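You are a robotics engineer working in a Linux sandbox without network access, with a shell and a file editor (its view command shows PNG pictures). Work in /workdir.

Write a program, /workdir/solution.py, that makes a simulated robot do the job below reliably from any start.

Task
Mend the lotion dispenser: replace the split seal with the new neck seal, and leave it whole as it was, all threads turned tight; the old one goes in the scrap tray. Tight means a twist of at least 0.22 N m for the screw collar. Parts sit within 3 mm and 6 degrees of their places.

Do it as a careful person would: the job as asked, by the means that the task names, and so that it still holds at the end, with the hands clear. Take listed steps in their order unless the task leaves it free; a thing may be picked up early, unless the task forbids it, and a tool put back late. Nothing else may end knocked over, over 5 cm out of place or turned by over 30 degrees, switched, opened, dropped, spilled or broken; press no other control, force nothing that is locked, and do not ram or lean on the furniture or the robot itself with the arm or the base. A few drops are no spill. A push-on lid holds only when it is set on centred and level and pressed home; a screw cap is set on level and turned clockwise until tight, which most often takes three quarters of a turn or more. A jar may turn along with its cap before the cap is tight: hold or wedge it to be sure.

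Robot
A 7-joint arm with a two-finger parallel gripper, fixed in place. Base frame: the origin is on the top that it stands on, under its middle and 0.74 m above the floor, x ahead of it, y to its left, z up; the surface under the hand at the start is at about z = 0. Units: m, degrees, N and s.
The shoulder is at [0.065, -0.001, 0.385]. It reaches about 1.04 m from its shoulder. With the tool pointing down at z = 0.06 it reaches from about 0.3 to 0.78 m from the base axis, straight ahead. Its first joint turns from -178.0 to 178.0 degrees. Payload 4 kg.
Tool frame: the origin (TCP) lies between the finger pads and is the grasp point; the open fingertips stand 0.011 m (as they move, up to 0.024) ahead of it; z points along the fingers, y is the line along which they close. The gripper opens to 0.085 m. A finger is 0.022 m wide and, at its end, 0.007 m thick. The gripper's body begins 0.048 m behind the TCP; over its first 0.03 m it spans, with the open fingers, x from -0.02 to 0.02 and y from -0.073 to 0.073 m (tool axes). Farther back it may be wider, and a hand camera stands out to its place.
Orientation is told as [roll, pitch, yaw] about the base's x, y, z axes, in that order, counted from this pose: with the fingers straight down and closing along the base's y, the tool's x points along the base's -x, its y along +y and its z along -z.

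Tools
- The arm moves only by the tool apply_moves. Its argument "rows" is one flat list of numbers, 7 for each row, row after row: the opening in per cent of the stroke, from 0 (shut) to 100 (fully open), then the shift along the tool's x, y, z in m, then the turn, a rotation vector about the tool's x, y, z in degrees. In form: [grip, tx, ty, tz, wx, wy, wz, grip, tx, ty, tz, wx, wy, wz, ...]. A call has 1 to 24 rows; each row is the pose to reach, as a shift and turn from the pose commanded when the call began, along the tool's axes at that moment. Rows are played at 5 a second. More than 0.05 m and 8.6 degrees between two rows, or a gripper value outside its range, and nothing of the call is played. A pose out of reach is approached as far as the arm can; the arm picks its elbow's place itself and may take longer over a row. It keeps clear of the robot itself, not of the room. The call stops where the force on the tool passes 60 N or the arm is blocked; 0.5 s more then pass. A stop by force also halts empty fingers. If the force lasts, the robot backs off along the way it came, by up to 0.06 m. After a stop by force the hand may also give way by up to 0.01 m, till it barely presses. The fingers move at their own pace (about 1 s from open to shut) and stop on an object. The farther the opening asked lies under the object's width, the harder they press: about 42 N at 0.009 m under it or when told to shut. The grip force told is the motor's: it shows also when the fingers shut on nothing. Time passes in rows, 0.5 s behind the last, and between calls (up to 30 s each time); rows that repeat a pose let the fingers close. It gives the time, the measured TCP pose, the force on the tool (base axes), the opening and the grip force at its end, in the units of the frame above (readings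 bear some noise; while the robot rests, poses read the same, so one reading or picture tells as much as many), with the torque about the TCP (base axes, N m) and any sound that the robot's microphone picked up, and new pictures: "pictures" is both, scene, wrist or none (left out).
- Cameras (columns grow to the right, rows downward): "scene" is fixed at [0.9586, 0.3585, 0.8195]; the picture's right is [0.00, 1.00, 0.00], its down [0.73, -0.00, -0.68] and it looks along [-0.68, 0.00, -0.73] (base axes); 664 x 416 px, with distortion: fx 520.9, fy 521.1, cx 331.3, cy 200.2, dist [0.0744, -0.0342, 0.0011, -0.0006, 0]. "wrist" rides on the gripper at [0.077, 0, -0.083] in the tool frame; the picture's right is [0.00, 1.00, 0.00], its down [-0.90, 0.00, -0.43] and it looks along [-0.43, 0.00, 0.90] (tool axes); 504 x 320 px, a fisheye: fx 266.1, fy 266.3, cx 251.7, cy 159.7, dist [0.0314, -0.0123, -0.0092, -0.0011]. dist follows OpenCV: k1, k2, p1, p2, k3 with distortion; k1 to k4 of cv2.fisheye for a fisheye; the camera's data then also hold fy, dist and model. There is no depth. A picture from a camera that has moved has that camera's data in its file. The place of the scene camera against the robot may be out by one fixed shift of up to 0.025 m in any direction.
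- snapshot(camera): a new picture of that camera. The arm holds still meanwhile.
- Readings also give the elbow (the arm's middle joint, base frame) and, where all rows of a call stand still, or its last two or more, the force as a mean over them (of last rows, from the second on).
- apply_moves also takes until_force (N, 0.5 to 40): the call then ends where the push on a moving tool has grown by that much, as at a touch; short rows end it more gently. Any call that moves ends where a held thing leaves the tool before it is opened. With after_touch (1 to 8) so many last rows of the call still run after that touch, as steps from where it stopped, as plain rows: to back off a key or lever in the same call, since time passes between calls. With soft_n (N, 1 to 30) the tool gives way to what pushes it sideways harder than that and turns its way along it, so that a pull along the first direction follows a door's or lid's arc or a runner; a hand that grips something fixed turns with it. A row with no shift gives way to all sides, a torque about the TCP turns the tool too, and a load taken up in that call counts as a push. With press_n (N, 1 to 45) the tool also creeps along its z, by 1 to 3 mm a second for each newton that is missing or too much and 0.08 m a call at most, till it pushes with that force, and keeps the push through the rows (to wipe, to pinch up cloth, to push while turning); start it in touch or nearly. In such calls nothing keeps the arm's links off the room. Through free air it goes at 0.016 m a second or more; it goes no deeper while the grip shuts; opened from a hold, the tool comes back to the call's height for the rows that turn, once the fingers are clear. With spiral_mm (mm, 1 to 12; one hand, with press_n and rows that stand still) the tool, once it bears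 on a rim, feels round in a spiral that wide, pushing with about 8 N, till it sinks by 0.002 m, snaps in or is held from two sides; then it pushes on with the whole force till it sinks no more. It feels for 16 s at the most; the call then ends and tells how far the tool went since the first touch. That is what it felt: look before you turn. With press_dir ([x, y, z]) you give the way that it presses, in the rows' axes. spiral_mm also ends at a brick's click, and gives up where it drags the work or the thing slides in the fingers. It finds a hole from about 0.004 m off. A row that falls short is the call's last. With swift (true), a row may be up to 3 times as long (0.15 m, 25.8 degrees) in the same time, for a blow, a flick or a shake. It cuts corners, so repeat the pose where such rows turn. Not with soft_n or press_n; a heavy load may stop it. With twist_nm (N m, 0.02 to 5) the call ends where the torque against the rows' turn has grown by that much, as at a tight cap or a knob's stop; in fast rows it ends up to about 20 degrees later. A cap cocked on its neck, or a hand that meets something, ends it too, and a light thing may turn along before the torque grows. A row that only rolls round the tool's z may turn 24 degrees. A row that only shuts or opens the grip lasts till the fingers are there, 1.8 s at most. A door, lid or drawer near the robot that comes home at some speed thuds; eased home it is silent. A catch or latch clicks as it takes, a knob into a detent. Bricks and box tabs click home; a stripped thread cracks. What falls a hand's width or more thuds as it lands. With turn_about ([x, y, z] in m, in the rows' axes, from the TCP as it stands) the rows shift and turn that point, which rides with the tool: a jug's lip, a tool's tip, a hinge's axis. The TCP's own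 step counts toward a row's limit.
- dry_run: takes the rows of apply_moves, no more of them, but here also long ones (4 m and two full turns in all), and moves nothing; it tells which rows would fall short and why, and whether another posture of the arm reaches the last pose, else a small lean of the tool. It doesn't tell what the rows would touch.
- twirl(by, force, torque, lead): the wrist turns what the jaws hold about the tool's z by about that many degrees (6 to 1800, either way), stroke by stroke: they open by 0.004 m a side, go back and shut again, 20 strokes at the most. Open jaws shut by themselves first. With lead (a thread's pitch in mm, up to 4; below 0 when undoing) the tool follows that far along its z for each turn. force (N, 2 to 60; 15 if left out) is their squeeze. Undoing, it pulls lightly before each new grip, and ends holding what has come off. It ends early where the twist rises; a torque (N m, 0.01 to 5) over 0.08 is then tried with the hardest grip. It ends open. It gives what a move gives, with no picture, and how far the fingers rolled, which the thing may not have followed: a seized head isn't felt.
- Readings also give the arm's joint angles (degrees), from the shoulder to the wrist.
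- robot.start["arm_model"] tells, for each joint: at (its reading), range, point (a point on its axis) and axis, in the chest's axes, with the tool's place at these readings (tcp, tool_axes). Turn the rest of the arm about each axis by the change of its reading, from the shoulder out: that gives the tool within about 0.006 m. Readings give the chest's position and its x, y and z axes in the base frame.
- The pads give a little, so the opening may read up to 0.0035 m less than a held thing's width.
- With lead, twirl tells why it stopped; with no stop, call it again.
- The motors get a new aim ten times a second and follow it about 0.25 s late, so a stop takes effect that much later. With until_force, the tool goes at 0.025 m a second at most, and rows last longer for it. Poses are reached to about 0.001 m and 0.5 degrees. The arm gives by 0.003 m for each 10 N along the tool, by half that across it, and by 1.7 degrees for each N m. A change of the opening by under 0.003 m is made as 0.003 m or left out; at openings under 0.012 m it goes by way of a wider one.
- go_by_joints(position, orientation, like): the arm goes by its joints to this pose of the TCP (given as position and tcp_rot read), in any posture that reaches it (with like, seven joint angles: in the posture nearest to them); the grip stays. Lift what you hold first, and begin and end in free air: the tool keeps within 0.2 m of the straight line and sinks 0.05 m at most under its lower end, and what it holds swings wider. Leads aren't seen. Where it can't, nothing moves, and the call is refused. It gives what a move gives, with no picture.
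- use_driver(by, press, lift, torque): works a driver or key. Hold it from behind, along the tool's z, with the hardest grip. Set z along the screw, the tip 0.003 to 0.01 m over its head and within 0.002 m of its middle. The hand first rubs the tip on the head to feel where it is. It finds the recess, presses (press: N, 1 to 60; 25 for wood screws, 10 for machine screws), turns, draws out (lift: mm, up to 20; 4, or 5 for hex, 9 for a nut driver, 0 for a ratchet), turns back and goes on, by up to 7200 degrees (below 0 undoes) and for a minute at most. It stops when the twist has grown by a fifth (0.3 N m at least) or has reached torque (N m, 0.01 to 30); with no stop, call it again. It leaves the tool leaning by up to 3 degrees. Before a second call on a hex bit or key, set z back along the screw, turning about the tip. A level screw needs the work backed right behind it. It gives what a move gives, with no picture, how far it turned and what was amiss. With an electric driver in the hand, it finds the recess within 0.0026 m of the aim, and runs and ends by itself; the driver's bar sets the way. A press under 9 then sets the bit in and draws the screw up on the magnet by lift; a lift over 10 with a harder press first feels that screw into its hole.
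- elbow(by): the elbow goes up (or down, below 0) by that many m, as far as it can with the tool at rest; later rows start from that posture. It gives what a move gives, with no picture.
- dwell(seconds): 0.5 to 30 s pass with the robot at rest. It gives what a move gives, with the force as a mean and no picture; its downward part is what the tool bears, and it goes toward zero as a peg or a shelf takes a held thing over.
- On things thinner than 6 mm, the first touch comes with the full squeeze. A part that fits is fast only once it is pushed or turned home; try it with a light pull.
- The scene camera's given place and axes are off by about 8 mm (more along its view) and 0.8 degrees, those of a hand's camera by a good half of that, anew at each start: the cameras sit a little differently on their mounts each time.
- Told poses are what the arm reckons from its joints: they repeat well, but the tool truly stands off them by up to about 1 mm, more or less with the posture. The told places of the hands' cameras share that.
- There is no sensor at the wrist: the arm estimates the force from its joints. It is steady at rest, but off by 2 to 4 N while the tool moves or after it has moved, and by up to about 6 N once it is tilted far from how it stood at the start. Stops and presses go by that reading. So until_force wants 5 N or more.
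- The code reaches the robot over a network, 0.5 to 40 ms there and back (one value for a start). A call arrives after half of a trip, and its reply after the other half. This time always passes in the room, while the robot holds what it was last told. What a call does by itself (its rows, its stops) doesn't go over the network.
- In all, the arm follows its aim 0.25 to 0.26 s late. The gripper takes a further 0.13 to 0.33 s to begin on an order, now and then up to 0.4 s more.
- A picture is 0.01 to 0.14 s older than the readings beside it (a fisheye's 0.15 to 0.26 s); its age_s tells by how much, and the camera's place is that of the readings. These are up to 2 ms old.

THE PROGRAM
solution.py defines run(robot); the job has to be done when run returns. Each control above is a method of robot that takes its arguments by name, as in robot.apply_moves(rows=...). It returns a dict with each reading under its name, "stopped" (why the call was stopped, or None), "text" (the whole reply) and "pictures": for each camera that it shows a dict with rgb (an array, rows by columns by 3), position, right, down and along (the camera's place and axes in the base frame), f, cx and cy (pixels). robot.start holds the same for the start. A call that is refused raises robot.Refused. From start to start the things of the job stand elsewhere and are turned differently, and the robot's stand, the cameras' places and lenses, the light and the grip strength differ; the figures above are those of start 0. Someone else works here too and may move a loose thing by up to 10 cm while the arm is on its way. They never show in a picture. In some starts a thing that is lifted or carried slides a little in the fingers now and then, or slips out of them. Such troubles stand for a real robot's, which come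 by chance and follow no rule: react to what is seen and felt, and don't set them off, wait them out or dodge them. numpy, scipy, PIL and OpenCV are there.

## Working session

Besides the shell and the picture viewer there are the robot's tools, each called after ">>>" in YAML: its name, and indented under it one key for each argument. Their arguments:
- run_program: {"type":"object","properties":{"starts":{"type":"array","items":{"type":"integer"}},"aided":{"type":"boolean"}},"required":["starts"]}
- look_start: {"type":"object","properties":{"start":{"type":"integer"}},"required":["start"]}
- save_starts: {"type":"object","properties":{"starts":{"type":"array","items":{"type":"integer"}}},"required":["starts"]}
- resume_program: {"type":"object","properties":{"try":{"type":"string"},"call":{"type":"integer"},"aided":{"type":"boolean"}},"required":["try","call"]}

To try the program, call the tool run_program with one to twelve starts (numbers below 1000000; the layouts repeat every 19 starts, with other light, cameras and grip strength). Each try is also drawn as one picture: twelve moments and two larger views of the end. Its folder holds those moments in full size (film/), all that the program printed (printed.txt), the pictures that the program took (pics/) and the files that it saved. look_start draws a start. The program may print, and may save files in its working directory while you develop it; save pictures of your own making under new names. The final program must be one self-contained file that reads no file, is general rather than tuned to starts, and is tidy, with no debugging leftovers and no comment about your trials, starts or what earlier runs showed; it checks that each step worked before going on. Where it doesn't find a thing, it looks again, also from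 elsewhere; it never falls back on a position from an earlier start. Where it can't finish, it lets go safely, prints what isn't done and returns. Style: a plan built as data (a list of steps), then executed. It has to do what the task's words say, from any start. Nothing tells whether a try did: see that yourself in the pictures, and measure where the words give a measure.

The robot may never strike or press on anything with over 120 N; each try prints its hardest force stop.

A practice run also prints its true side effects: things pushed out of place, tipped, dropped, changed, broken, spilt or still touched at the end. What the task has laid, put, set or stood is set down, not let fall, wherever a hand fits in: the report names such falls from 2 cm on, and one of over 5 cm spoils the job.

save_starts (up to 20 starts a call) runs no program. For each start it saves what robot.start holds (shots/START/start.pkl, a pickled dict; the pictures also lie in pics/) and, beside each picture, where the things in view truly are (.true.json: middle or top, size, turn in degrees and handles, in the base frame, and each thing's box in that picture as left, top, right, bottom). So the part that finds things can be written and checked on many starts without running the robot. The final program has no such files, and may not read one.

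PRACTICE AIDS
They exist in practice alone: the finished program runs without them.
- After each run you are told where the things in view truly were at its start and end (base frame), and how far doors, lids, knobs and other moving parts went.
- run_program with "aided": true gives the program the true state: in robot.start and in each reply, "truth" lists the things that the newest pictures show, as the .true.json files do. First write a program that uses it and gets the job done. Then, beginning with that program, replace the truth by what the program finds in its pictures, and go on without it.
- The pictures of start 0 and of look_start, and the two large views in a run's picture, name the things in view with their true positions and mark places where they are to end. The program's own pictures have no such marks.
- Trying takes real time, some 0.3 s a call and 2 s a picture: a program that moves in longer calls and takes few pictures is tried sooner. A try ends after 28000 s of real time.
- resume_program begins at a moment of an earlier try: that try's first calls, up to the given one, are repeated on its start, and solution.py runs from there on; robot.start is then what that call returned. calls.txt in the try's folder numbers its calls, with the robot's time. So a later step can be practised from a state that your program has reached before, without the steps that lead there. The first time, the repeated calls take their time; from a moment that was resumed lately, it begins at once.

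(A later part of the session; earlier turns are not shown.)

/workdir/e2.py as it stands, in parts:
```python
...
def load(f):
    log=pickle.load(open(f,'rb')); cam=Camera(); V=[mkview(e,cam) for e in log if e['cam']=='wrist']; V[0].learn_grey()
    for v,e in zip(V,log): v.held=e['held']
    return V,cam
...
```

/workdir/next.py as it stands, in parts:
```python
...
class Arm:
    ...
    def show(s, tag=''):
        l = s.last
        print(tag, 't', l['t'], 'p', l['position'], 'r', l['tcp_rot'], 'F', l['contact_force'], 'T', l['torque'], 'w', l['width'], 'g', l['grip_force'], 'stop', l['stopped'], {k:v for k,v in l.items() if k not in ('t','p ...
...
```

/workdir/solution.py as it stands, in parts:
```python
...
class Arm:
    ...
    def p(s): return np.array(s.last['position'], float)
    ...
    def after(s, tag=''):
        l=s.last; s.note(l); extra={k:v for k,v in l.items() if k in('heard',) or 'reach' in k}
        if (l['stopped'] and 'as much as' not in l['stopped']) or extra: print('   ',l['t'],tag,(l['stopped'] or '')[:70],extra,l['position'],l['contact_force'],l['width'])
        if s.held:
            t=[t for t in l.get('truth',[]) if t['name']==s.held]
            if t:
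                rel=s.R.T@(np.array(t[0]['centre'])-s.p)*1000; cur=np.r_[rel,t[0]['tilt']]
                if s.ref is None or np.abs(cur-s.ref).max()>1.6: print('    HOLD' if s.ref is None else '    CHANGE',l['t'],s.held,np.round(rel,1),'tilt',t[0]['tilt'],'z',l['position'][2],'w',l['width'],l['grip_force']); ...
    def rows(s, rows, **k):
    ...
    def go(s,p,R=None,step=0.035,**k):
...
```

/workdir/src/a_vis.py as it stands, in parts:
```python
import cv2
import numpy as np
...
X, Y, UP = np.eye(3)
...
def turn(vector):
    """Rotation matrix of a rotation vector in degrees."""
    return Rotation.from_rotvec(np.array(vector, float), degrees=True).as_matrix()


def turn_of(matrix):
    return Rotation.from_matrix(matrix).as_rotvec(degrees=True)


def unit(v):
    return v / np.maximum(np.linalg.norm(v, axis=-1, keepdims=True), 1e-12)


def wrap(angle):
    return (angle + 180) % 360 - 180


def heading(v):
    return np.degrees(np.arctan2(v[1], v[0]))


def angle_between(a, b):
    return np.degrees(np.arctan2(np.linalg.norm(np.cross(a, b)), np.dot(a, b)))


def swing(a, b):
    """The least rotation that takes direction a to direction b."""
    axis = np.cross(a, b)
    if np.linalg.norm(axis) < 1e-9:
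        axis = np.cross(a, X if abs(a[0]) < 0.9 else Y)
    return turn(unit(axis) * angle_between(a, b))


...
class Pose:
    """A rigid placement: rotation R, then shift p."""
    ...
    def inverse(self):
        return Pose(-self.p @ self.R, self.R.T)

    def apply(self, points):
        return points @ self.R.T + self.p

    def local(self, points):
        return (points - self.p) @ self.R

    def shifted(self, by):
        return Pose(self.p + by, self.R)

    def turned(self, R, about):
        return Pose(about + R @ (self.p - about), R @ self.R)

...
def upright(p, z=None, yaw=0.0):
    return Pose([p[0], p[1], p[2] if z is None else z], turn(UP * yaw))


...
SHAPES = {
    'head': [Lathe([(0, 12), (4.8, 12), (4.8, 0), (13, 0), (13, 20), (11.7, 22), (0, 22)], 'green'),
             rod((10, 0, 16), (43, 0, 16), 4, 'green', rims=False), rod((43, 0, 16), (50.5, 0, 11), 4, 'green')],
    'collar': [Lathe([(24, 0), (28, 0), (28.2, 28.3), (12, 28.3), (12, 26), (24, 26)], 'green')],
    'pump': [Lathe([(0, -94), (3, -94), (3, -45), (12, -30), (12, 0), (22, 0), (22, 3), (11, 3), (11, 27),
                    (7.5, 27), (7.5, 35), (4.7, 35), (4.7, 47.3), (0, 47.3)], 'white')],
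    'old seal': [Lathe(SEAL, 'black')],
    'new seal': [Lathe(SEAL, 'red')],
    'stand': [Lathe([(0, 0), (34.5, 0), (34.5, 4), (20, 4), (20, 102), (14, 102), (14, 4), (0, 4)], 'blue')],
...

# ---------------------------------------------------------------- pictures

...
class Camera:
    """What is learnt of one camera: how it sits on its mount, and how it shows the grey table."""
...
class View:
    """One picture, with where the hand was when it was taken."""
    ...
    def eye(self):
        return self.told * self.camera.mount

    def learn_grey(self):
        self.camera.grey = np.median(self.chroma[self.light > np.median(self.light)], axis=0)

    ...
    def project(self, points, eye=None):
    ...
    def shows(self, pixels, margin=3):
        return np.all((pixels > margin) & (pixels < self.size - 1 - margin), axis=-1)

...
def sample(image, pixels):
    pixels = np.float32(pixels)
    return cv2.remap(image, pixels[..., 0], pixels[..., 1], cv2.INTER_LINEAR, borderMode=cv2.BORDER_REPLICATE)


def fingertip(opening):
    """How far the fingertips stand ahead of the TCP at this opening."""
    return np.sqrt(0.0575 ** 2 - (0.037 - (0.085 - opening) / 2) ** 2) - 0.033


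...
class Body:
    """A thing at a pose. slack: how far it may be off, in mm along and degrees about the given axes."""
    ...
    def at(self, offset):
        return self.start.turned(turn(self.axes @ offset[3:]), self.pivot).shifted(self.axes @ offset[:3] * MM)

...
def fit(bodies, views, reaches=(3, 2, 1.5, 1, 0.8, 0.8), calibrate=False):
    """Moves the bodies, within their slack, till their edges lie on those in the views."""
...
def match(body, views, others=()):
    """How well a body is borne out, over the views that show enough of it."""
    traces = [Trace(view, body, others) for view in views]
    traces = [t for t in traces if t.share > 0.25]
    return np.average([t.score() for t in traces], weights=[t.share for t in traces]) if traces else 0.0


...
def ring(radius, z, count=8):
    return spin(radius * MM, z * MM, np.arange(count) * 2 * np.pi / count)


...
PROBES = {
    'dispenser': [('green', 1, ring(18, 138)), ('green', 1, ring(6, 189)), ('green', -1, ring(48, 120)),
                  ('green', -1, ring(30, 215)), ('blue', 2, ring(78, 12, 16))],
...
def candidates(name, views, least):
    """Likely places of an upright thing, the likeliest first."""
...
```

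```bash
cd /workdir && cat > src/b_room.py <<'E'


# ---------------------------------------------------------------- the room

def disc(radius):
    return cv2.getStructuringElement(cv2.MORPH_ELLIPSE, (2 * radius + 1,) * 2)


def block(x, y, z, gap):
    """Points on the faces of a box."""
    axes = [np.linspace(*side, max(2, int(np.ceil((side[1] - side[0]) / gap)) + 1)) for side in (x, y, z)]
    points = np.stack(np.meshgrid(*axes), -1).reshape(-1, 3)
    return points[np.any((points == points.min(0)) | (points == points.max(0)), axis=1)]


def hand_points(opening):
    """The hand's surface in the tool frame: x, y, z and the room that each point wants."""
    tip, half = fingertip(opening), opening / 2
    finger = [(block((-0.011, 0.011), (half, half + 0.007), (tip - 0.04, tip), 0.006), 0.001),
              (block((-0.013, 0.013), (half + 0.007, half + 0.018), (tip - 0.045, tip - 0.019), 0.009), 0.003)]
    pieces = finger + [(points * [1, -1, 1], room) for points, room in finger]
    pieces += [(block((-0.02, 0.02), (-0.073, 0.073), (-0.078, -0.045), 0.016), 0.006),
               (block((0.04, 0.098), (-0.02, 0.02), (-0.115, -0.07), 0.016), 0.008),
               (np.vstack([ring(48, z, 12) for z in range(-330, -70, 25)]), 0.012)]
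    return np.vstack([np.c_[points, np.full(len(points), room)] for points, room in pieces])


SKINS = {name: np.vstack([piece.skin(0.004) for piece in shape]) for name, shape in SHAPES.items()}


class Room:
    """Where the things are, and where the table has been seen bare."""
    CELL = 0.005

    def __init__(self):
        self.poses = {}
        self.cells = np.moveaxis(np.mgrid[-200:200, -200:200, 0:1][..., 0], 0, 2) * self.CELL
        self.bare = np.zeros(self.cells.shape[:2], np.uint8)

    def bodies(self, *but):
        return [Body(name, pose) for name, pose in self.poses.items() if name not in but]

    def index(self, points):
        return tuple(np.clip(np.round(np.atleast_2d(points)[:, :2] / self.CELL).astype(int) + 200, 0, 399).T)

    def note_table(self, view):
        """Wide, even, grey stretches of a picture are bare table."""
        light = cv2.GaussianBlur(view.light, (0, 0), 0.8)
        slope = np.hypot(cv2.Sobel(light, cv2.CV_32F, 1, 0), cv2.Sobel(light, cv2.CV_32F, 0, 1)) / 8
        grey = np.linalg.norm(cv2.GaussianBlur(view.chroma, (0, 0), 1.5) - view.camera.grey, axis=2) < 0.08
        plain = np.uint8(grey & (slope < 0.025) & (light > np.percentile(light, 75) - 0.8))
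        count, labels, stats, _ = cv2.connectedComponentsWithStats(cv2.morphologyEx(plain, cv2.MORPH_OPEN, disc(5)))
        wide = (stats[:, cv2.CC_STAT_AREA] > 9000) & (np.arange(count) > 0)
        pixels = view.project(self.cells)
        steep = np.linalg.norm(self.cells - view.eye.p, axis=2) < 2.2 * view.eye.p[2]
        if view.eye.p[2] > 0.25:
            self.bare |= (sample(np.float32(wide[labels]), pixels) > 0.5) & view.shows(pixels) & steep

    def footprint(self, *but):
        mask = np.zeros_like(self.bare)
        for name, pose in self.poses.items():
            if name not in but:
                mask[self.index(pose.apply(SKINS[name]))] = 1
        return mask

    def table(self):
        """The stretch of table around the bottle that is bare or holds known things only."""
        known = cv2.morphologyEx(self.bare | cv2.dilate(self.footprint(), disc(4)), cv2.MORPH_OPEN, disc(2))
        _, labels = cv2.connectedComponents(known)
        table = np.uint8(labels == labels[self.index(self.poses['bottle'].p)])
        count, labels, stats, _ = cv2.connectedComponentsWithStats(1 - table)
        return table | (stats[:, cv2.CC_STAT_AREA] < 250)[labels]

    def obstacles(self, *but):
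        """The known things, and a steep bank on all that is not known to be table."""
        inward = cv2.distanceTransform(1 - self.table(), cv2.DIST_L2, 5) * self.CELL
        bank = (inward > 0) & (inward < 0.3)
        bank[1::2], bank[:, 1::2] = False, False
        points = [self.cells[bank] + np.minimum(1.4 * inward[bank], 0.27)[:, None] * UP]
        return cKDTree(np.vstack(points + [p.apply(SKINS[n]) for n, p in self.poses.items() if n not in but]))

    def free_spot(self, name, near, radius):
        """The bare spot nearest to a point that has the given room around it, or the roomiest one."""
        room = cv2.distanceTransform(self.table() & (1 - self.footprint(name)), cv2.DIST_L2, 5) * self.CELL
        out = np.linalg.norm(self.cells - SHOULDER * [1, 1, 0], axis=2)
        cost = np.linalg.norm(self.cells - near * [1, 1, 0], axis=2) + 8 * np.maximum(radius - room, 0)
        cost += 8 * np.maximum(abs(out - 0.46) - 0.12, 0)
        return self.cells[np.unravel_index(cost.argmin(), cost.shape)]


def gap(hand, points, obstacles):
    """How much more room than they want these points of the hand have, at the least."""
    world = hand.apply(points[:, :3])
    distance = np.minimum(obstacles.query(world, distance_upper_bound=0.06)[0], 0.06)
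    return np.min(distance - points[:, 3]), np.min(world[:, 2] - points[:, 3])
E
cat > src/c_arm.py <<'E'


# ---------------------------------------------------------------- the arm

SHOULDER, UPPER_ARM, FOREARM, HAND_LENGTH = np.array([0.06, 0, 0.385]), 0.4207, 0.3144, 0.3095
DOWN = np.diag([1.0, -1.0, -1.0])  # fingers down, camera on the +x side
STROKE = 0.085


class Trouble(Exception):
    """Something did not go as it should."""


def bearing(point):
    return heading(point - SHOULDER)


def overhead(point, z, facing):
    return Pose([point[0], point[1], z], turn(UP * facing) @ DOWN)


def wrist_roll(hand):
    """The last joint's angle at a pose with the elbow up, or None where the arm does not reach."""
    wrist = hand.p - HAND_LENGTH * hand.axis - SHOULDER
    span = np.linalg.norm(wrist)
    if not 0.262 < span < 0.705 or np.hypot(*wrist[:2]) < 0.18:
        return None
    side, along = unit(np.cross(UP, wrist)), (UPPER_ARM ** 2 + span ** 2 - FOREARM ** 2) / (2 * span)
    elbow = unit(wrist) * along + np.cross(unit(wrist), side) * np.sqrt(UPPER_ARM ** 2 - along ** 2)
    if angle_between(wrist - elbow, hand.axis) > 112:
        return None
    hinge = np.cross(wrist - elbow, hand.axis)
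    hinge = hand.R.T @ (hinge if hinge @ side >= 0 else -hinge)
    return np.degrees(np.arctan2(hinge[0], -hinge[1]))


class Arm:
    """Moves the hand, keeps the last readings and takes pictures."""

    def __init__(self, robot):
        self.robot, self.opening, self.heard = robot, STROKE, ''
        self.cameras = {'scene': Camera(), 'wrist': Camera()}
        self.note(robot.start)

    def note(self, reply, aim=None):
        """Takes in a reply. Rows count from the commanded pose, so that is tracked beside the measured one."""
        self.reply, self.stopped, self.width = reply, reply.get('stopped') or '', reply['width']
        self.heard += str(reply.get('heard', ''))
        self.hand = Pose(reply['position'], Rotation.from_euler('xyz', reply['tcp_rot'], degrees=True).as_matrix()
                         @ turn(UP * 180) @ DOWN)
        self.fell_short = any('out of reach' in key for key in reply)
        if aim is None or self.stopped or self.fell_short:
            aim = self.hand
        elif np.linalg.norm(reply['contact_force']) < 6:
            error = aim.inverse() * self.hand
            gain = 0.3 if np.linalg.norm(error.p) < 0.0015 else 1
            aim = aim * Pose(gain * error.p, turn(gain * turn_of(error.R)))
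        self.aim = aim

    def call(self, control, **arguments):
        try:
            return getattr(self.robot, control)(**arguments)
        except self.robot.Refused as refusal:
            raise Trouble(f'{control} was refused: {refusal}')

    def rows(self, poses):
        steps = [self.aim.inverse() * pose for pose in poses]
        return [float(x) for s in steps for x in (100 * self.opening / STROKE, *s.p, *turn_of(s.R))]

    def play(self, poses, **options):
        self.note(self.call('apply_moves', rows=self.rows(poses), **options), None if 'press_n' in options else poses[-1])

    def path(self, start, goal, step=0.035, roll=None):
        """Poses on the straight way between two, turning the way round that keeps the wrist in its range."""
        def split(pose):
            lean = swing(-UP, pose.axis)
            facing = heading((lean.T @ pose.R)[:, 0])
            return facing, turn(-UP * facing) @ turn_of(lean)
        (facing0, lean0), (facing1, lean1) = split(start), split(goal)
        roll = self.reply['joint angles'][6] if roll is None else roll
        before = roll + wrap(facing0 - bearing(start.p) - roll) + bearing(start.p)
        spin_by = wrap(facing1 - bearing(goal.p)) + bearing(goal.p) - before
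        if abs(wrap(spin_by)) < 30:
            spin_by = wrap(spin_by)
        count = max(np.linalg.norm(goal.p - start.p) / step, (abs(spin_by) + np.linalg.norm(lean1 - lean0)) / 8, 1)
        return [Pose(start.p + s * (goal.p - start.p),
                     turn(UP * (facing0 + s * spin_by)) @ turn(lean0 + s * (lean1 - lean0)) @ DOWN)
                for s in np.linspace(0, 1, int(np.ceil(count)) + 1)[1:]]

    def follow(self, poses, **options):
        for first in range(0, len(poses), 20):
            self.play(poses[first:first + 20], **options)
            if self.stopped or self.fell_short:
                return

    def move(self, goal, step=0.035):
        """Goes through free air."""
        for _ in range(2):
            self.follow(self.path(self.aim, goal, step))
            if self.stopped:
                raise Trouble(self.stopped)
            if not self.fell_short:
                return
        if np.linalg.norm(self.hand.p - goal.p) > 0.01:
            raise Trouble('the arm does not reach there')

    def feel(self, goal, force=8, step=0.008):
        """Goes slowly until a touch, and gives how far short of the goal that was."""
        for _ in range(3):
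            self.follow(self.path(self.aim, goal, step), until_force=force)
            if 'left the tool' not in self.stopped:
                break
        return np.linalg.norm(self.hand.p - goal.p)

    def rise(self, by, step=0.02):
        self.move(self.aim.shifted(by * UP), step)

    def jaws(self, opening):
        if opening != self.opening:
            self.opening = opening
            self.play([self.aim] * 2)

    def twirl(self, **arguments):
        self.note(self.call('twirl', **arguments))

    def settle(self, goal):
        """Goes by the joints to a pose, with the elbow up and the wrist in the middle of its range."""
        angles = Rotation.from_matrix(goal.R @ DOWN @ turn(UP * 180)).as_euler('xyz', degrees=True)
        self.note(self.call('go_by_joints', position=goal.p.tolist(), orientation=angles.tolist(),
                            like=[float(bearing(goal.p)), 15, 0, 90, 0, 75, 0]))

    def wait(self, seconds):
        self.note(self.call('dwell', seconds=seconds), self.aim)

    def look(self, camera='wrist'):
        """A picture, taken once the arm is at rest."""
        self.wait(0.5)
        picture = self.call('snapshot', camera=camera)['pictures'][camera]
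        view = View(picture, self.cameras[camera], self.hand if camera == 'wrist' else None, self.width)
        if view.camera.grey is None:
            view.learn_grey()
        return view
E
cat > src/d_job.py <<'E'


# ---------------------------------------------------------------- the job

# For each part: height of the grip's middle and of the TCP on its axis, its width there,
# the opening that clears it and the opening that holds it.
Part = namedtuple('Part', 'middle tcp width open shut')
PARTS = {
    'head': Part(0.012, 0.0265, 0.026, 0.050, 0.0),
    'collar': Part(0.019, 0.029, 0.056, 0.075, 0.0),
    'pump': Part(0.018, 0.033, 0.022, 0.050, 0.0),
    'old seal': Part(0.012, 0.0298, 0.045, 0.057, 0.039),
    'new seal': Part(0.012, 0.0298, 0.045, 0.057, 0.040),
}
# Heights at which the parts sit on the bottle, and how far above that they are clear of it.
SEATS = {'old seal': 0.127, 'new seal': 0.127, 'pump': 0.143, 'collar': 0.121, 'head': 0.178}
CLEAR = {'old seal': 0.025, 'new seal': 0.025, 'pump': 0.11, 'collar': 0.075, 'head': 0.026}
THREAD_START, STAND_TOP, TRAY_FLOOR, HIGH = 0.1275, 0.102, 0.004, 0.37
TIGHTENING_TORQUE = 0.55
SURE = 0.55  # the score from which a fit counts as the thing


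def on_table(slack, yaw=0):
    return slack, slack, 0, 0, 0, yaw


class Job:
    def __init__(self, robot):
        self.robot, self.arm, self.room = robot, Arm(robot), Room()
        self.held, self.hold = None, None  # the part in the hand, and the hand's pose in that part's frame
        self.spout_turn = 0.0  # the spout's first direction, against the bottle's

    # ------------------------------------------------------------ looking

    def look(self):
        view = self.arm.look()
        if not self.held:
            self.room.note_table(view)
        return view

    def refit(self, name, views, slack, pose=None, reaches=(4, 3, 2, 1.5, 1, 0.8, 0.8)):
        """Fits a thing near where it is thought to be; gives its pose and score."""
        pose = pose or self.room.poses[name]
        body = Body(name, pose, slack, pivot=UP * (PARTS[name].middle if name in PARTS else 0))
        body, score = best_fit([body], views, self.room.bodies(name), reaches)
        return body.pose, score

    def sweep(self, around, radius):
        """Looks down from a ring of places around a point."""
        for angle in (0, -90, 90, 180):
            spot = around + radius * turn(UP * (bearing(around) + angle)) @ X
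            hand = overhead(spot, HIGH - 0.04, bearing(spot))
            if wrist_roll(hand) is not None:
                self.arm.move(overhead(self.arm.aim.p, hand.p[2], heading(self.arm.aim.R[:, 0])))
                self.arm.move(hand)
                yield self.look()

    def dispenser_places(self):
        """Places to try for the dispenser: from the scene camera first, then from the hand's."""
        view = View(self.robot.start['pictures']['scene'], self.arm.cameras['scene'])
        view.learn_grey()
        yield from candidates('dispenser', [view], 1.3)[:2]
        for angle in (0, 35, 70, -35, -70):
            self.arm.settle(overhead(SHOULDER + 0.45 * turn(UP * angle) @ X, HIGH + 0.04, angle))
            yield from candidates('dispenser', [self.arm.look()], 1.2)[:1]
            yield from candidates('dispenser', [self.arm.look('scene')], 1.6)[:1]

    def survey(self):
        """Finds the dispenser and the things around it, and learns how the hand's camera sits."""
        arm = self.arm
        arm.move(arm.aim.shifted(UP * max(HIGH - arm.aim.p[2], 0)))
        for place in self.dispenser_places():
            if wrist_roll(overhead(place, HIGH, bearing(place))) is None:
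                continue
            arm.settle(overhead(place, HIGH, bearing(place)))
            view = arm.look()
            view.learn_grey()
            near = [p for p in candidates('dispenser', [view], 1.2) if np.linalg.norm(p - place) < 0.12]
            if near and self.calibrate(near[0], view):
                return
            arm.rise(max(HIGH - arm.aim.p[2], 0))
        raise Trouble('the dispenser is not to be seen')

    def calibrate(self, place, first):
        """Looks at the dispenser from several sides and fits it and the camera's mount together."""
        arm, room, views = self.arm, self.room, [first]
        first.camera.mount = Pose()
        collar = Body('collar', upright(place, SEATS['collar']), on_table(15))
        fit([collar], views, (6, 4, 3, 2))
        heads = [Body('head', upright(collar.pose.p, SEATS['head'], yaw), on_table(3, 10)) for yaw in range(0, 360, 15)]
        head, score = best_fit(heads, views, [Body('collar', collar.pose)], (3, 2, 1))
        if score < SURE:
            return False
        bodies = [collar, Body('head', head.pose, on_table(15, 10))]
        for facing, height in ((-90, 0.31), (90, 0.31), (90, 0.24), (-90, 0.24), (0, 0.24)):
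            arm.move(overhead(collar.pose.p, height, bearing(place) + facing))
            views.append(arm.look())
            fit(bodies, views, (7, 5, 3, 2), calibrate=True)
        for spot in candidates('stand', views, 2.0)[:1]:
            bodies.append(Body('stand', upright(spot), on_table(8)))
        fit(bodies, views, (3, 2, 1.5, 1, 0.8, 0.8, 0.8), calibrate=True)
        if min(match(body, [view], bodies) for body in bodies[:2] for view in views) < SURE:
            return False
        room.poses = {body.name: body.pose for body in bodies}
        for name in ('old seal', 'pump', 'neck', 'nest', 'bottle'):
            room.poses[name] = upright(collar.pose.p, SEATS.get(name, 0), room.poses['head'].yaw)
        for name in ('bottle', 'nest'):
            room.poses[name], _ = self.refit(name, views, on_table(2, 8))
        self.spout_turn = wrap(room.poses['head'].yaw - room.poses['bottle'].yaw)
        for view in views:
            room.note_table(view)
        for name in ('stand', 'tray', 'new seal'):
            if name not in room.poses:
                self.find(name, views)
        return True

    def spot(self, name, views):
        """Looks for an upright thing on the table in these views."""
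        for place in candidates(name, views, 1.0):
            guesses = [Body(name, upright(place, 0, yaw), on_table(8, 15 * (name == 'tray')))
                       for yaw in (range(0, 180, 30) if name == 'tray' else [0])]
            body, score = best_fit(guesses, views, self.room.bodies(name))
            if score > SURE:
                self.room.poses[name] = body.pose
                return True
        return False

    def find(self, name, views):
        """Finds an upright thing, looking from other places too if need be."""
        around = self.room.poses.pop(name, self.room.poses['bottle']).p
        if not (self.spot(name, views) or any(self.spot(name, [view]) for view in self.sweep(around, 0.16))):
            raise Trouble(f'the {name} is not to be seen')

    def locate(self, name, place=None):
        """Goes over a part and measures it, searching if it is not where it was. Gives the hand pose that takes it."""
        room = self.room
        for _ in range(5):
            if name not in room.poses:
                self.search(name)
            before = room.poses[name]
            hand = self.choose_grasp(name, before, place)
            self.travel(hand.shifted(0.045 * UP))
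            view = self.look()
            pose, score = self.measure(name, view)
            if score < SURE:
                self.search(name, view)
                continue
            room.poses[name] = pose
            if np.linalg.norm(pose.p - before.p) < 0.01:
                return self.choose_grasp(name, pose, place)
        raise Trouble(f'the {name} cannot be made out')

    def measure(self, name, view):
        """A part's pose near the known one: level and at the known height if the picture bears that out."""
        yaw = 8 * (name == 'head')
        level, score = self.refit(name, [view], on_table(4, yaw))
        free, free_score = self.refit(name, [view], (4, 4, 3, 4, 4, yaw), level)
        off = abs(free.p[2] - level.p[2]) > 0.003 or angle_between(free.axis, level.axis) > 5
        return (free, free_score) if off and free_score > score + 0.05 else (level, score)

    def search(self, name, view=None):
        if name == 'new seal':
            return self.find(name, [view] if view else [])
        raise Trouble(f'the {name} is lost')

    # ------------------------------------------------------------ planning moves

    def surroundings(self, name, pose):
        """All that the hand must keep off while it has a part at this pose."""
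        stacked = [other for other, at in self.room.poses.items()
                   if other not in ('bottle', 'tray') and np.linalg.norm((at.p - pose.p)[:2]) < 0.012]
        return self.room.obstacles(name, *stacked)

    def best_hand(self, name, pose, hold, obstacles):
        """The best hand pose for a part's pose and a hold on it, and its cost. Round parts may be spun."""
        points = hand_points(PARTS[name].open)
        spins = [0] if name == 'head' else bearing(pose.p) - heading((pose * hold).R[:, 0]) + np.arange(-150, 151, 15)
        best = np.inf, None
        for angle in spins:
            hand = pose * Pose(R=turn(UP * angle)) * hold
            rolls = [wrist_roll(hand.shifted(UP * lift)) for lift in (0, 0.05, 0.15)]
            if None in rolls or abs(rolls[0]) > 168:
                continue
            aside, below = gap(hand, points, obstacles)
            cost = abs(rolls[0]) / 15 + 500 * max(0.015 - aside, 0)
            if min(aside, below + 0.001) > 0 and cost < best[0]:
                best = cost, hand
        return best

    def choose_grasp(self, name, pose, place=None):
        """The hand pose that takes a part from above, leaning no more than its place and the next one demand."""
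        part = PARTS[name]
        stops = [(at, self.surroundings(name, at)) for at in (pose, place) if at is not None]
        for count in range(len(stops), 0, -1):
            best = np.inf, None
            for lean in sorted(range(-25, 26, 5), key=abs):
                for twist in (0, -15, 15) if name == 'head' else (0,):
                    penalty = abs(lean) + abs(twist)
                    if penalty < best[0]:
                        hold = Pose(part.tcp * UP, DOWN).turned(turn(UP * twist) @ turn(Y * lean), part.middle * UP)
                        hands = [self.best_hand(name, at, hold, obstacles) for at, obstacles in stops[:count]]
                        cost = penalty + sum(cost for cost, _ in hands)
                        if cost < best[0]:
                            best = cost, hands[0][1]
            if best[1] is not None:
                return best[1]
        raise Trouble(f'the hand cannot get at the {name}')

    def travel(self, goal):
        """Goes up as far as is needed, across, and down."""
        arm, points = self.arm, hand_points(self.arm.opening)
        if self.held:
            skin = self.hold.local(SKINS[self.held][::4])
            points = np.vstack([points, np.c_[skin, np.zeros(len(skin))]])
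        obstacles, start = self.room.obstacles(), arm.aim
        lowest = max(start.p[2], goal.p[2])
        for level in np.arange(lowest, max(lowest, HIGH) + 0.01, 0.02):
            first, last = (pose.shifted(UP * (level - pose.p[2])) for pose in (start, goal))
            way = arm.path(first, last, 0.02)
            if all(min(gap(pose, points, obstacles)) > 0.008 for pose in way):
                break
        for pose in (first, last, goal):
            if np.linalg.norm(pose.p - arm.aim.p) > 0.001 or np.linalg.norm(turn_of(pose.R.T @ arm.aim.R)) > 0.5:
                arm.move(pose)

    # ------------------------------------------------------------ handling

    def on_bottle(self, pose):
        return np.linalg.norm((pose.p - self.room.poses['neck'].p)[:2]) < 0.01 and pose.p[2] > 0.11

    def reach_in(self, hand):
        if self.arm.feel(hand) > 0.003:
            self.arm.rise(0.03)
            raise Trouble('the fingers met something on the way down')

    def take(self, name, place):
        """Takes a part from wherever it is, pulling or unscrewing it off the bottle."""
        arm, part = self.arm, PARTS[name]
        arm.jaws(part.open)
        hand = self.locate(name, place)
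        pose = self.room.poses[name]
        self.reach_in(hand)
        if name == 'collar' and self.on_bottle(pose):
            self.unscrew()
            self.hold = Pose(part.tcp * UP, DOWN)
        else:
            self.hold = pose.inverse() * arm.hand
        arm.jaws(part.shut)
        self.held = name
        del self.room.poses[name]
        self.last_seen = pose
        arm.rise(0.016, 0.004)
        if pose.p[2] > 0.05:
            arm.rise(CLEAR[name] - 0.01)
        self.check_hold()

    def unscrew(self):
        for _ in range(2):
            self.arm.twirl(by=-900, force=40, lead=-3)
            if 'come off' in self.arm.stopped:
                return
        self.arm.rise(0.05)
        raise Trouble('the collar does not come off')

    def check_hold(self):
        """Measures how the held part sits in the fingers now."""
        name, part = self.held, PARTS[self.held]
        view = self.look()
        hand, expected = self.arm.hand, self.arm.hand * self.hold.inverse()
        if self.arm.width < part.width - 0.012 or self.arm.reply['grip_force'] < 1:
            raise Trouble(f'the {name} has left the fingers')
        guesses = []
        for tilt, twist, shift in [(0, 0, 0), (-12, 0, 0), (12, 0, 0), (0, 0, 4)] + [(0, -14, 0), (0, 14, 0)] * (name == 'head'):
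            guesses.append(Body(name, expected, (4, 1, 4, 1.5, 10, 10 * (name == 'head')), hand.R, part.middle * UP))
            guesses[-1].offset = np.array([0, 0, shift, 0, tilt, twist], float)
        body, score = best_fit(guesses, [view])
        if score > 0.4:
            self.hold = body.pose.inverse() * hand
        elif name != 'old seal':
            raise Trouble(f'the {name} cannot be made out in the fingers')

    def place_for(self, name, where):
        """The pose in which a part is to be let go."""
        poses = self.room.poses
        if where == 'table':
            spot = self.room.free_spot(name, poses['bottle'].p, 0.095)
            return upright(spot, 0, bearing(spot))
        if where == 'stand':
            return upright(poses['stand'].p, STAND_TOP)
        if where == 'tray':
            return upright(poses['tray'].p, TRAY_FLOOR)
        host = {'new seal': 'neck', 'pump': 'new seal', 'collar': 'pump', 'head': 'pump'}[name]
        return upright(poses[host].p, THREAD_START if name == 'collar' else SEATS[name], poses['bottle'].yaw + self.spout_turn)

    def hand_at(self, place):
        hand = self.best_hand(self.held, place, self.hold, self.surroundings(self.held, place))[1]
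        if hand is None:
            raise Trouble(f'the hand cannot bring the {self.held} there as it holds it')
        return hand

    def put(self, where):
        """Carries the held part to its place, lowers it by feel and lets go."""
        arm, name = self.arm, self.held
        clear = 0.035 if where in ('table', 'tray') else CLEAR[name]
        place = self.place_for(name, where)
        if where == 'tray':
            place = self.check_tray(place)
        self.travel(self.hand_at(place).shifted(UP * (clear + 0.005)))
        self.check_hold()
        hand = self.hand_at(place)
        arm.move(hand.shifted(UP * clear))
        arm.heard = ''
        high = self.lower(hand)
        if high > 0.0025 and where in ('bottle', 'stand') and name != 'new seal':
            high = self.feel_in(hand, 22 if name == 'head' else 9)
        if name == 'head' and where == 'bottle':
            high = self.snap_on(hand)
        if high > 0.006:
            arm.rise(clear - high, 0.008)
            raise Trouble(f'the {name} does not go down into its place')
        self.let_go(place)

    def check_tray(self, place):
        self.travel(self.hand_at(place).shifted(UP * 0.15))
        view = self.look()
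        pose, score = self.refit('tray', [view], on_table(8, 8))
        if score > 0.4:
            self.room.poses['tray'] = pose
        else:
            self.find('tray', [view])
        return self.place_for(self.held, 'tray')

    def lower(self, hand):
        """Lowers the held part until it bears; gives how far it is still above its place."""
        if self.arm.feel(hand.shifted(0.012 * UP), 6) < 0.002:
            self.arm.feel(hand.shifted(-0.001 * UP), 6, 0.002)
        return self.arm.hand.p[2] - hand.p[2]

    def feel_in(self, hand, force):
        arm = self.arm
        arm.play([arm.aim] * 3, press_n=force, spiral_mm=3, press_dir=(arm.aim.R.T @ -UP).tolist())
        return arm.hand.p[2] - hand.p[2]

    def snap_on(self, hand):
        arm = self.arm
        for _ in range(8):
            if 'snap' in arm.heard or arm.hand.p[2] < hand.p[2] - 0.003 or arm.reply['contact_force'][2] > 30:
                break
            arm.play([arm.aim.shifted(-0.002 * UP)] * 2)
        high = arm.hand.p[2] - hand.p[2]
        arm.move(arm.hand.shifted(0.0005 * UP))
        return high

    def let_go(self, place):
        name, self.held = self.held, None
        self.room.poses[name] = place
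        self.arm.jaws(PARTS[name].open)
        self.arm.rise(0.045)

    def press(self, name, opening, top, force):
        """Presses a part home with the fingertips; gives how far its top then stands above its place."""
        arm, pose = self.arm, self.room.poses[name]
        hand = overhead(pose.p, top + fingertip(opening), bearing(pose.p))
        arm.move(hand.shifted(0.03 * UP))
        arm.jaws(opening)
        arm.feel(hand.shifted(-0.012 * UP), force, 0.002)
        high = arm.hand.p[2] - hand.p[2]
        arm.move(hand.shifted(0.05 * UP), 0.02)
        arm.jaws(PARTS[name].open)
        return high

    def check_place(self, name, where):
        """Sees that a part that was let go stands in its place."""
        place = self.room.poses[name]
        if where == 'bottle' and name == 'new seal':
            self.press(name, 0.030, SEATS[name] + 0.016, 12)
        elif where == 'bottle' and name == 'head' and 'snap' not in self.arm.heard:
            self.press(name, 0.0, SEATS[name] + 0.022, 25)
        pose, score = self.measure(name, self.look())
        if score < SURE:
            raise Trouble(f'the {name} is not where it was put')
        self.room.poses[name] = pose
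        if pose.tilt > 5 or abs(pose.p[2] - place.p[2]) > 0.003:
            raise Trouble(f'the {name} does not sit level in its place')
        if name == 'head' and where == 'bottle' and abs(wrap(pose.yaw - place.yaw)) > 3.5:
            raise Trouble('the spout points another way than before')

    def recover(self):
        """After trouble: frees the hand without letting anything fall."""
        arm = self.arm
        if self.held:
            arm.wait(1.5)
            try:
                self.check_hold()
            except Trouble:
                if arm.width < PARTS[self.held].width - 0.012 or arm.reply['grip_force'] < 1:
                    self.held = None
        if self.held and self.held != 'pump':
            self.put('table')

    # ------------------------------------------------------------ steps

    def bring(self, name, where):
        for attempt in range(4):
            try:
                if self.held != name:
                    self.take(name, self.place_for(name, where))
                self.put(where)
                return self.check_place(name, where)
            except Trouble as trouble:
                print(f'  {trouble}')
                self.recover()
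        raise Trouble(f'the {name} did not get to the {where}')

    def look_at_neck(self):
        neck = self.room.poses['neck']
        self.travel(overhead(neck.p, 0.2, bearing(neck.p)))
        pose, score = self.refit('neck', [self.look()], on_table(3))
        if score < 0.4:
            raise Trouble('the open neck cannot be made out')
        self.room.poses['neck'] = pose

    def tighten(self):
        arm, room = self.arm, self.room
        for attempt in range(4):
            arm.jaws(PARTS['collar'].open)
            self.locate('collar')
            axis = room.poses['collar'].p
            self.reach_in(overhead(axis, axis[2] + PARTS['collar'].tcp, bearing(axis)))
            arm.twirl(by=1000, force=25, torque=TIGHTENING_TORQUE, lead=3)
            tight = 'torque asked for' in arm.stopped
            arm.opening = arm.width
            arm.jaws(PARTS['collar'].open)
            arm.rise(0.075)
            arm.move(overhead(axis, 0.225, bearing(axis)))
            view = self.look()
            pose, score = self.refit('collar', [view], (3, 3, 4, 3, 3, 0), upright(axis, SEATS['collar'] + 0.003))
            down = score > SURE and pose.p[2] < SEATS['collar'] + 0.0025 and pose.tilt < 4
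            room.poses['collar'] = pose
            if tight and down:
                room.poses['collar'], _ = self.refit('collar', [view], on_table(3), upright(pose.p, SEATS['collar']))
                room.poses['bottle'], _ = self.refit('bottle', [view], on_table(2, 3))
                room.poses['pump'], _ = self.refit('pump', [view], on_table(0.7), upright(room.poses['collar'].p, SEATS['pump']))
                return
            print('  the collar is not yet down and tight')
            if not down:
                self.bring('collar', 'bottle')
        raise Trouble('the collar does not get tight')

    def stand_clear(self):
        if not self.held:
            self.arm.rise(max(HIGH - 0.04 - self.arm.aim.p[2], 0), 0.035)


PLAN = [
    ('find the things', Job.survey, ()),
    ('pull the head off', Job.bring, ('head', 'table')),
    ('unscrew the collar', Job.bring, ('collar', 'table')),
    ('lift the pump into its stand', Job.bring, ('pump', 'stand')),
    ('put the split seal in the scrap tray', Job.bring, ('old seal', 'tray')),
    ('look at the open neck', Job.look_at_neck, ()),
    ('fit the new seal', Job.bring, ('new seal', 'bottle')),
    ('put the pump back', Job.bring, ('pump', 'bottle')),
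    ('set the collar on', Job.bring, ('collar', 'bottle')),
    ('turn the collar tight', Job.tighten, ()),
    ('press the head on', Job.bring, ('head', 'bottle')),
]


def run(robot):
    job = Job(robot)
    for index, (label, step, arguments) in enumerate(PLAN):
        try:
            step(job, *arguments)
        except Trouble as trouble:
            print(f'Stopped: {trouble}. Not done: ' + '; '.join(entry[0] for entry in PLAN[index:]) + '.')
            break
    else:
        print('The dispenser is mended.')
    job.stand_clear()
E
cat > src/z_dev.py <<'E'


# ======== dev wrapper ========
import pickle, time, traceback, builtins
_f = open('dev.txt', 'w'); LOG = []; TRUTH = {}; STATE = {}
NAME = {'pump head': 'head', 'screw collar': 'collar', 'lotion pump': 'pump', 'split seal': 'old seal', 'neck seal': 'new seal'}
def dprint(*a):
    _f.write(' '.join(map(str, a)) + '\n'); _f.flush()
def print(*a):
    dprint('>>', *a); builtins.print(*a)
def r1(x, k=1): return np.round(np.array(x, float), k).tolist()
def centre_of(name, pose):
    s = SKINS[name]; return pose.apply((s.min(0) + s.max(0)) / 2 if name != 'head' else np.array([0.0195, 0, 0.011]))
def versus(name, pose):
    t = TRUTH.get(name)
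    if not t: return ''
    return f"err {r1((centre_of(name, pose) - t['centre']) * 1000)} tilt {pose.tilt:.1f}/{t['tilt']}" + (f" yaw {wrap(pose.yaw - t['yaw']):.1f}" if name == 'head' else '')
_call = Arm.call
def call(self, control, **k):
    r = _call(self, control, **k); STATE['n'] = STATE.get('n', 0) + 1
    for t in r.get('truth', []): TRUTH[NAME.get(t['name'], t['name'])] = t
    if control == 'snapshot':
        job = STATE['job']
        LOG.append(dict(tag=f"{STATE.get('step','')} {sys._getframe(2).f_code.co_name if sys._getframe(2).f_code.co_name != 'look' else sys._getframe(3).f_code.co_name}", cam=k['camera'], pic=r['pictures'][k['camera']], p=self.hand.p, R=self.hand.R, truth=r.get('truth'), width=self.width, held=job.held,
                        hold=(job.hold.p, job.hold.R) if job.held else None, mount=(self.cameras['wrist'].mount.p, self.cameras['wrist'].mount.R), grey=self.cameras[k['camera']].grey,
                        poses={n: (p.p, p.R) for n, p in job.room.poses.items()}, call=STATE['n']))
    elif 'position' in r:
        extra = {x: r[x] for x in r if x in ('heard', 'fingers rolled') or 'reach' in x or 'first touch' in x}
        if r['stopped'] or extra: dprint('    #%d' % STATE['n'], r['t'], control, (r['stopped'] or '')[:60], extra, r['position'], r['contact_force'], r['width'])
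    return r
Arm.call = call
import sys
def traced(cls, name, show):
    f = getattr(cls, name)
    def g(self, *a, **k):
        out = f(self, *a, **k); dprint('   ', name, show(self, a, out)); return out
    setattr(cls, name, g); return g
traced(Job, 'measure', lambda s, a, o: f'[{len(LOG)-1}] {a[0]} {o[1]:.2f} {r1(o[0].p*1000)} {versus(a[0], o[0])}')
traced(Job, 'check_hold', lambda s, a, o: f'[{len(LOG)-1}] {s.held} in hand {r1(s.hold.inverse().p*1000)} {r1(turn_of(DOWN @ s.hold.R))} sc {STATE.get("sc",0):.2f} w {s.arm.width} f {s.arm.reply["grip_force"]} {versus(s.held, s.arm.hand * s.hold.inverse())}')
traced(Job, 'refit', lambda s, a, o: f'{a[0]} {o[1]:.2f} {r1(o[0].p*1000)} tilt {o[0].tilt:.1f} yaw {o[0].yaw:.1f}' + (f" true {TRUTH['bulk lotion bottle']['centre'][:2]} {TRUTH['bulk lotion bottle']['yaw']}" if a[0] in ('bottle', 'neck') and 'bulk lotion bottle' in TRUTH else ''))
for _n in ('lower', 'feel_in', 'snap_on', 'press'): traced(Job, _n, lambda s, a, o: f'{o*1000:.1f}')
traced(Job, 'calibrate', lambda s, a, o: f"{o} {r1(s.arm.cameras['wrist'].mount.p*1000)} {r1(turn_of(s.arm.cameras['wrist'].mount.R),2)} spout {s.spout_turn:.1f}")
_best_fit = best_fit
def best_fit(*a, **k):
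    out = _best_fit(*a, **k); STATE['sc'] = out[1]; return out
_init = Job.__init__
def init(self, robot):
    _init(self, robot); STATE['job'] = self
Job.__init__ = init
def labelled(label, step, args):
    def g(job, *a):
        STATE['step'] = ' '.join(a)[:12] or label[:8]; dprint(f'== {label} #{STATE.get("n",0)} t={job.arm.reply["t"]}'); step(job, *a)
    return label, g, args
PLAN = [labelled(*e) for e in PLAN]
_run = run
def run(robot):
    t0 = time.process_time()
    try: _run(robot)
    except Exception: dprint(traceback.format_exc()); builtins.print(traceback.format_exc()[-600:])
    finally:
        dprint('cpu', round(time.process_time() - t0), 'calls', STATE.get('n'))
        pickle.dump(LOG, open('log.pkl', 'wb'))
E
sed -i 's/^import cv2$/from collections import namedtuple\n\nimport cv2/' src/a_vis.py
cat > build.sh <<'E'
#!/bin/bash
cd /workdir; cat src/[a-e]_*.py > solution.py; for x in "$@"; do cat src/$x.py >> solution.py; done; python3 -c "import ast;ast.parse(open('solution.py').read())"; wc -l solution.py
E
chmod +x build.sh; ./build.sh z_dev; python3 - <<'E'
exec(open('/workdir/solution.py').read().split('# ======== dev')[0])
import pickle
for s in (0,1,3,5,8,9):
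    st=pickle.load(open(f'/workdir/shots/{s}/start.pkl','rb'))
    class R: start=st
    a=Arm(R); print(wrist_roll(a.hand),st['joint angles'][6],wrap(heading(a.hand.R[:,0])-bearing(a.hand.p)))
E
```

```text
1254 solution.py
93.64561506057632 91.0 93.63906349454214
128.42565056100918 127.3 128.4256505610092
116.18051475640928 115.7 116.2604706480455
125.48808491967671 125.5 125.48808491967668
139.96372676025294 137.7 139.96372676025294
97.01728190538942 95.7 97.01728190538944
```

>>> run_program:
  starts: [4,5]
  aided: true

```text
start 4: the program ran to its end; ended at 239 s after 121 calls; force stops 0; side effects: none; picture: runs/017_start4/film.png
truly, at the start (base frame, m): neck seal middle [0.511, -0.112, 0.008], turned 65.0 degrees; lotion pump middle [0.45, 0.11, 0.12], turned 0.0 degrees; screw collar middle [0.45, 0.11, 0.135], turned 0.0 degrees; pump head middle [0.47, 0.11, 0.189], turned 0.0 degrees; scrap top [0.715, 0.196, 0.004], turned 30.0 degrees; bulk lotion bottle middle [0.45, 0.11, 0.069], turned 0.0 degrees
truly, at the end (base frame, m): neck seal middle [0.511, -0.112, 0.008], turned 65.0 degrees; lotion pump middle [0.289, 0.111, 0.079], turned 14.0 degrees; screw collar middle [0.385, 0.276, 0.014], turned -154.0 degrees; pump head middle [0.424, -0.058, 0.011], turned -9.0 degrees; split seal middle [0.631, 0.055, 0.008], turned -9.0 degrees; scrap top [0.715, 0.196, 0.004], turned 30.0 degrees; scrap tray middle [0.715, 0.196, 0.011], turned 30.0 degrees; bulk lotion bottle middle [0.45, 0.11, 0.069], turned 0.0 degrees; dispenser leaflet middle [0.673, 0.423, 0.133], turned -3.0 degrees
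  the tray is not to be seen
^^^^^^^^^^^^^^^^
  File "solution.py", line 1244, in g
    STATE['step'] = ' '.join(a)[:12] or label[:8]; dprint(f'== {label} #{STATE.get("n",0)} t={job.arm.reply["t"]}'); step(job, *a)
                                                                                                                     ~~~~^^^^^^^^^
  File "solution.py", line 1119, in bring
    self.take(name, self.place_for(name, where))
                    ~~~~~~~~~~~~~~^^^^^^^^^^^^^
  File "solution.py", line 1003, in place_for
    return upright(poses['tray'].p, TRAY_FLOOR)
                   ~~~~~^^^^^^^^
KeyError: 'tray'

start 5: the program ran to its end; ended at 433 s after 234 calls; force stops 0; side effects: none; picture: runs/017_start5/film.png
truly, at the start (base frame, m): neck seal middle [0.329, 0.662, 0.008], turned 50.0 degrees; lotion pump middle [0.24, 0.467, 0.12], turned 45.0 degrees; screw collar middle [0.24, 0.467, 0.135], turned 45.0 degrees; pump head middle [0.254, 0.481, 0.189], turned 45.0 degrees; scrap top [0.494, 0.578, 0.004], turned 42.0 degrees; bulk lotion bottle middle [0.24, 0.467, 0.069], turned 45.0 degrees
truly, at the end (base frame, m): lotion pump middle [0.241, 0.467, 0.119], turned 46.0 degrees; screw collar middle [0.241, 0.467, 0.135], turned 172.0 degrees; pump head middle [0.255, 0.481, 0.189], turned 46.0 degrees; split seal middle [0.496, 0.582, 0.012], turned 29.0 degrees; scrap top [0.494, 0.578, 0.004], turned 42.0 degrees; bulk lotion bottle middle [0.241, 0.467, 0.069], turned 46.0 degrees; scrap tray middle [0.494, 0.578, 0.011], turned 42.0 degrees; dispenser leaflet middle [0.202, 0.821, 0.133], turned 49.0 degrees
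The dispenser is mended.
```

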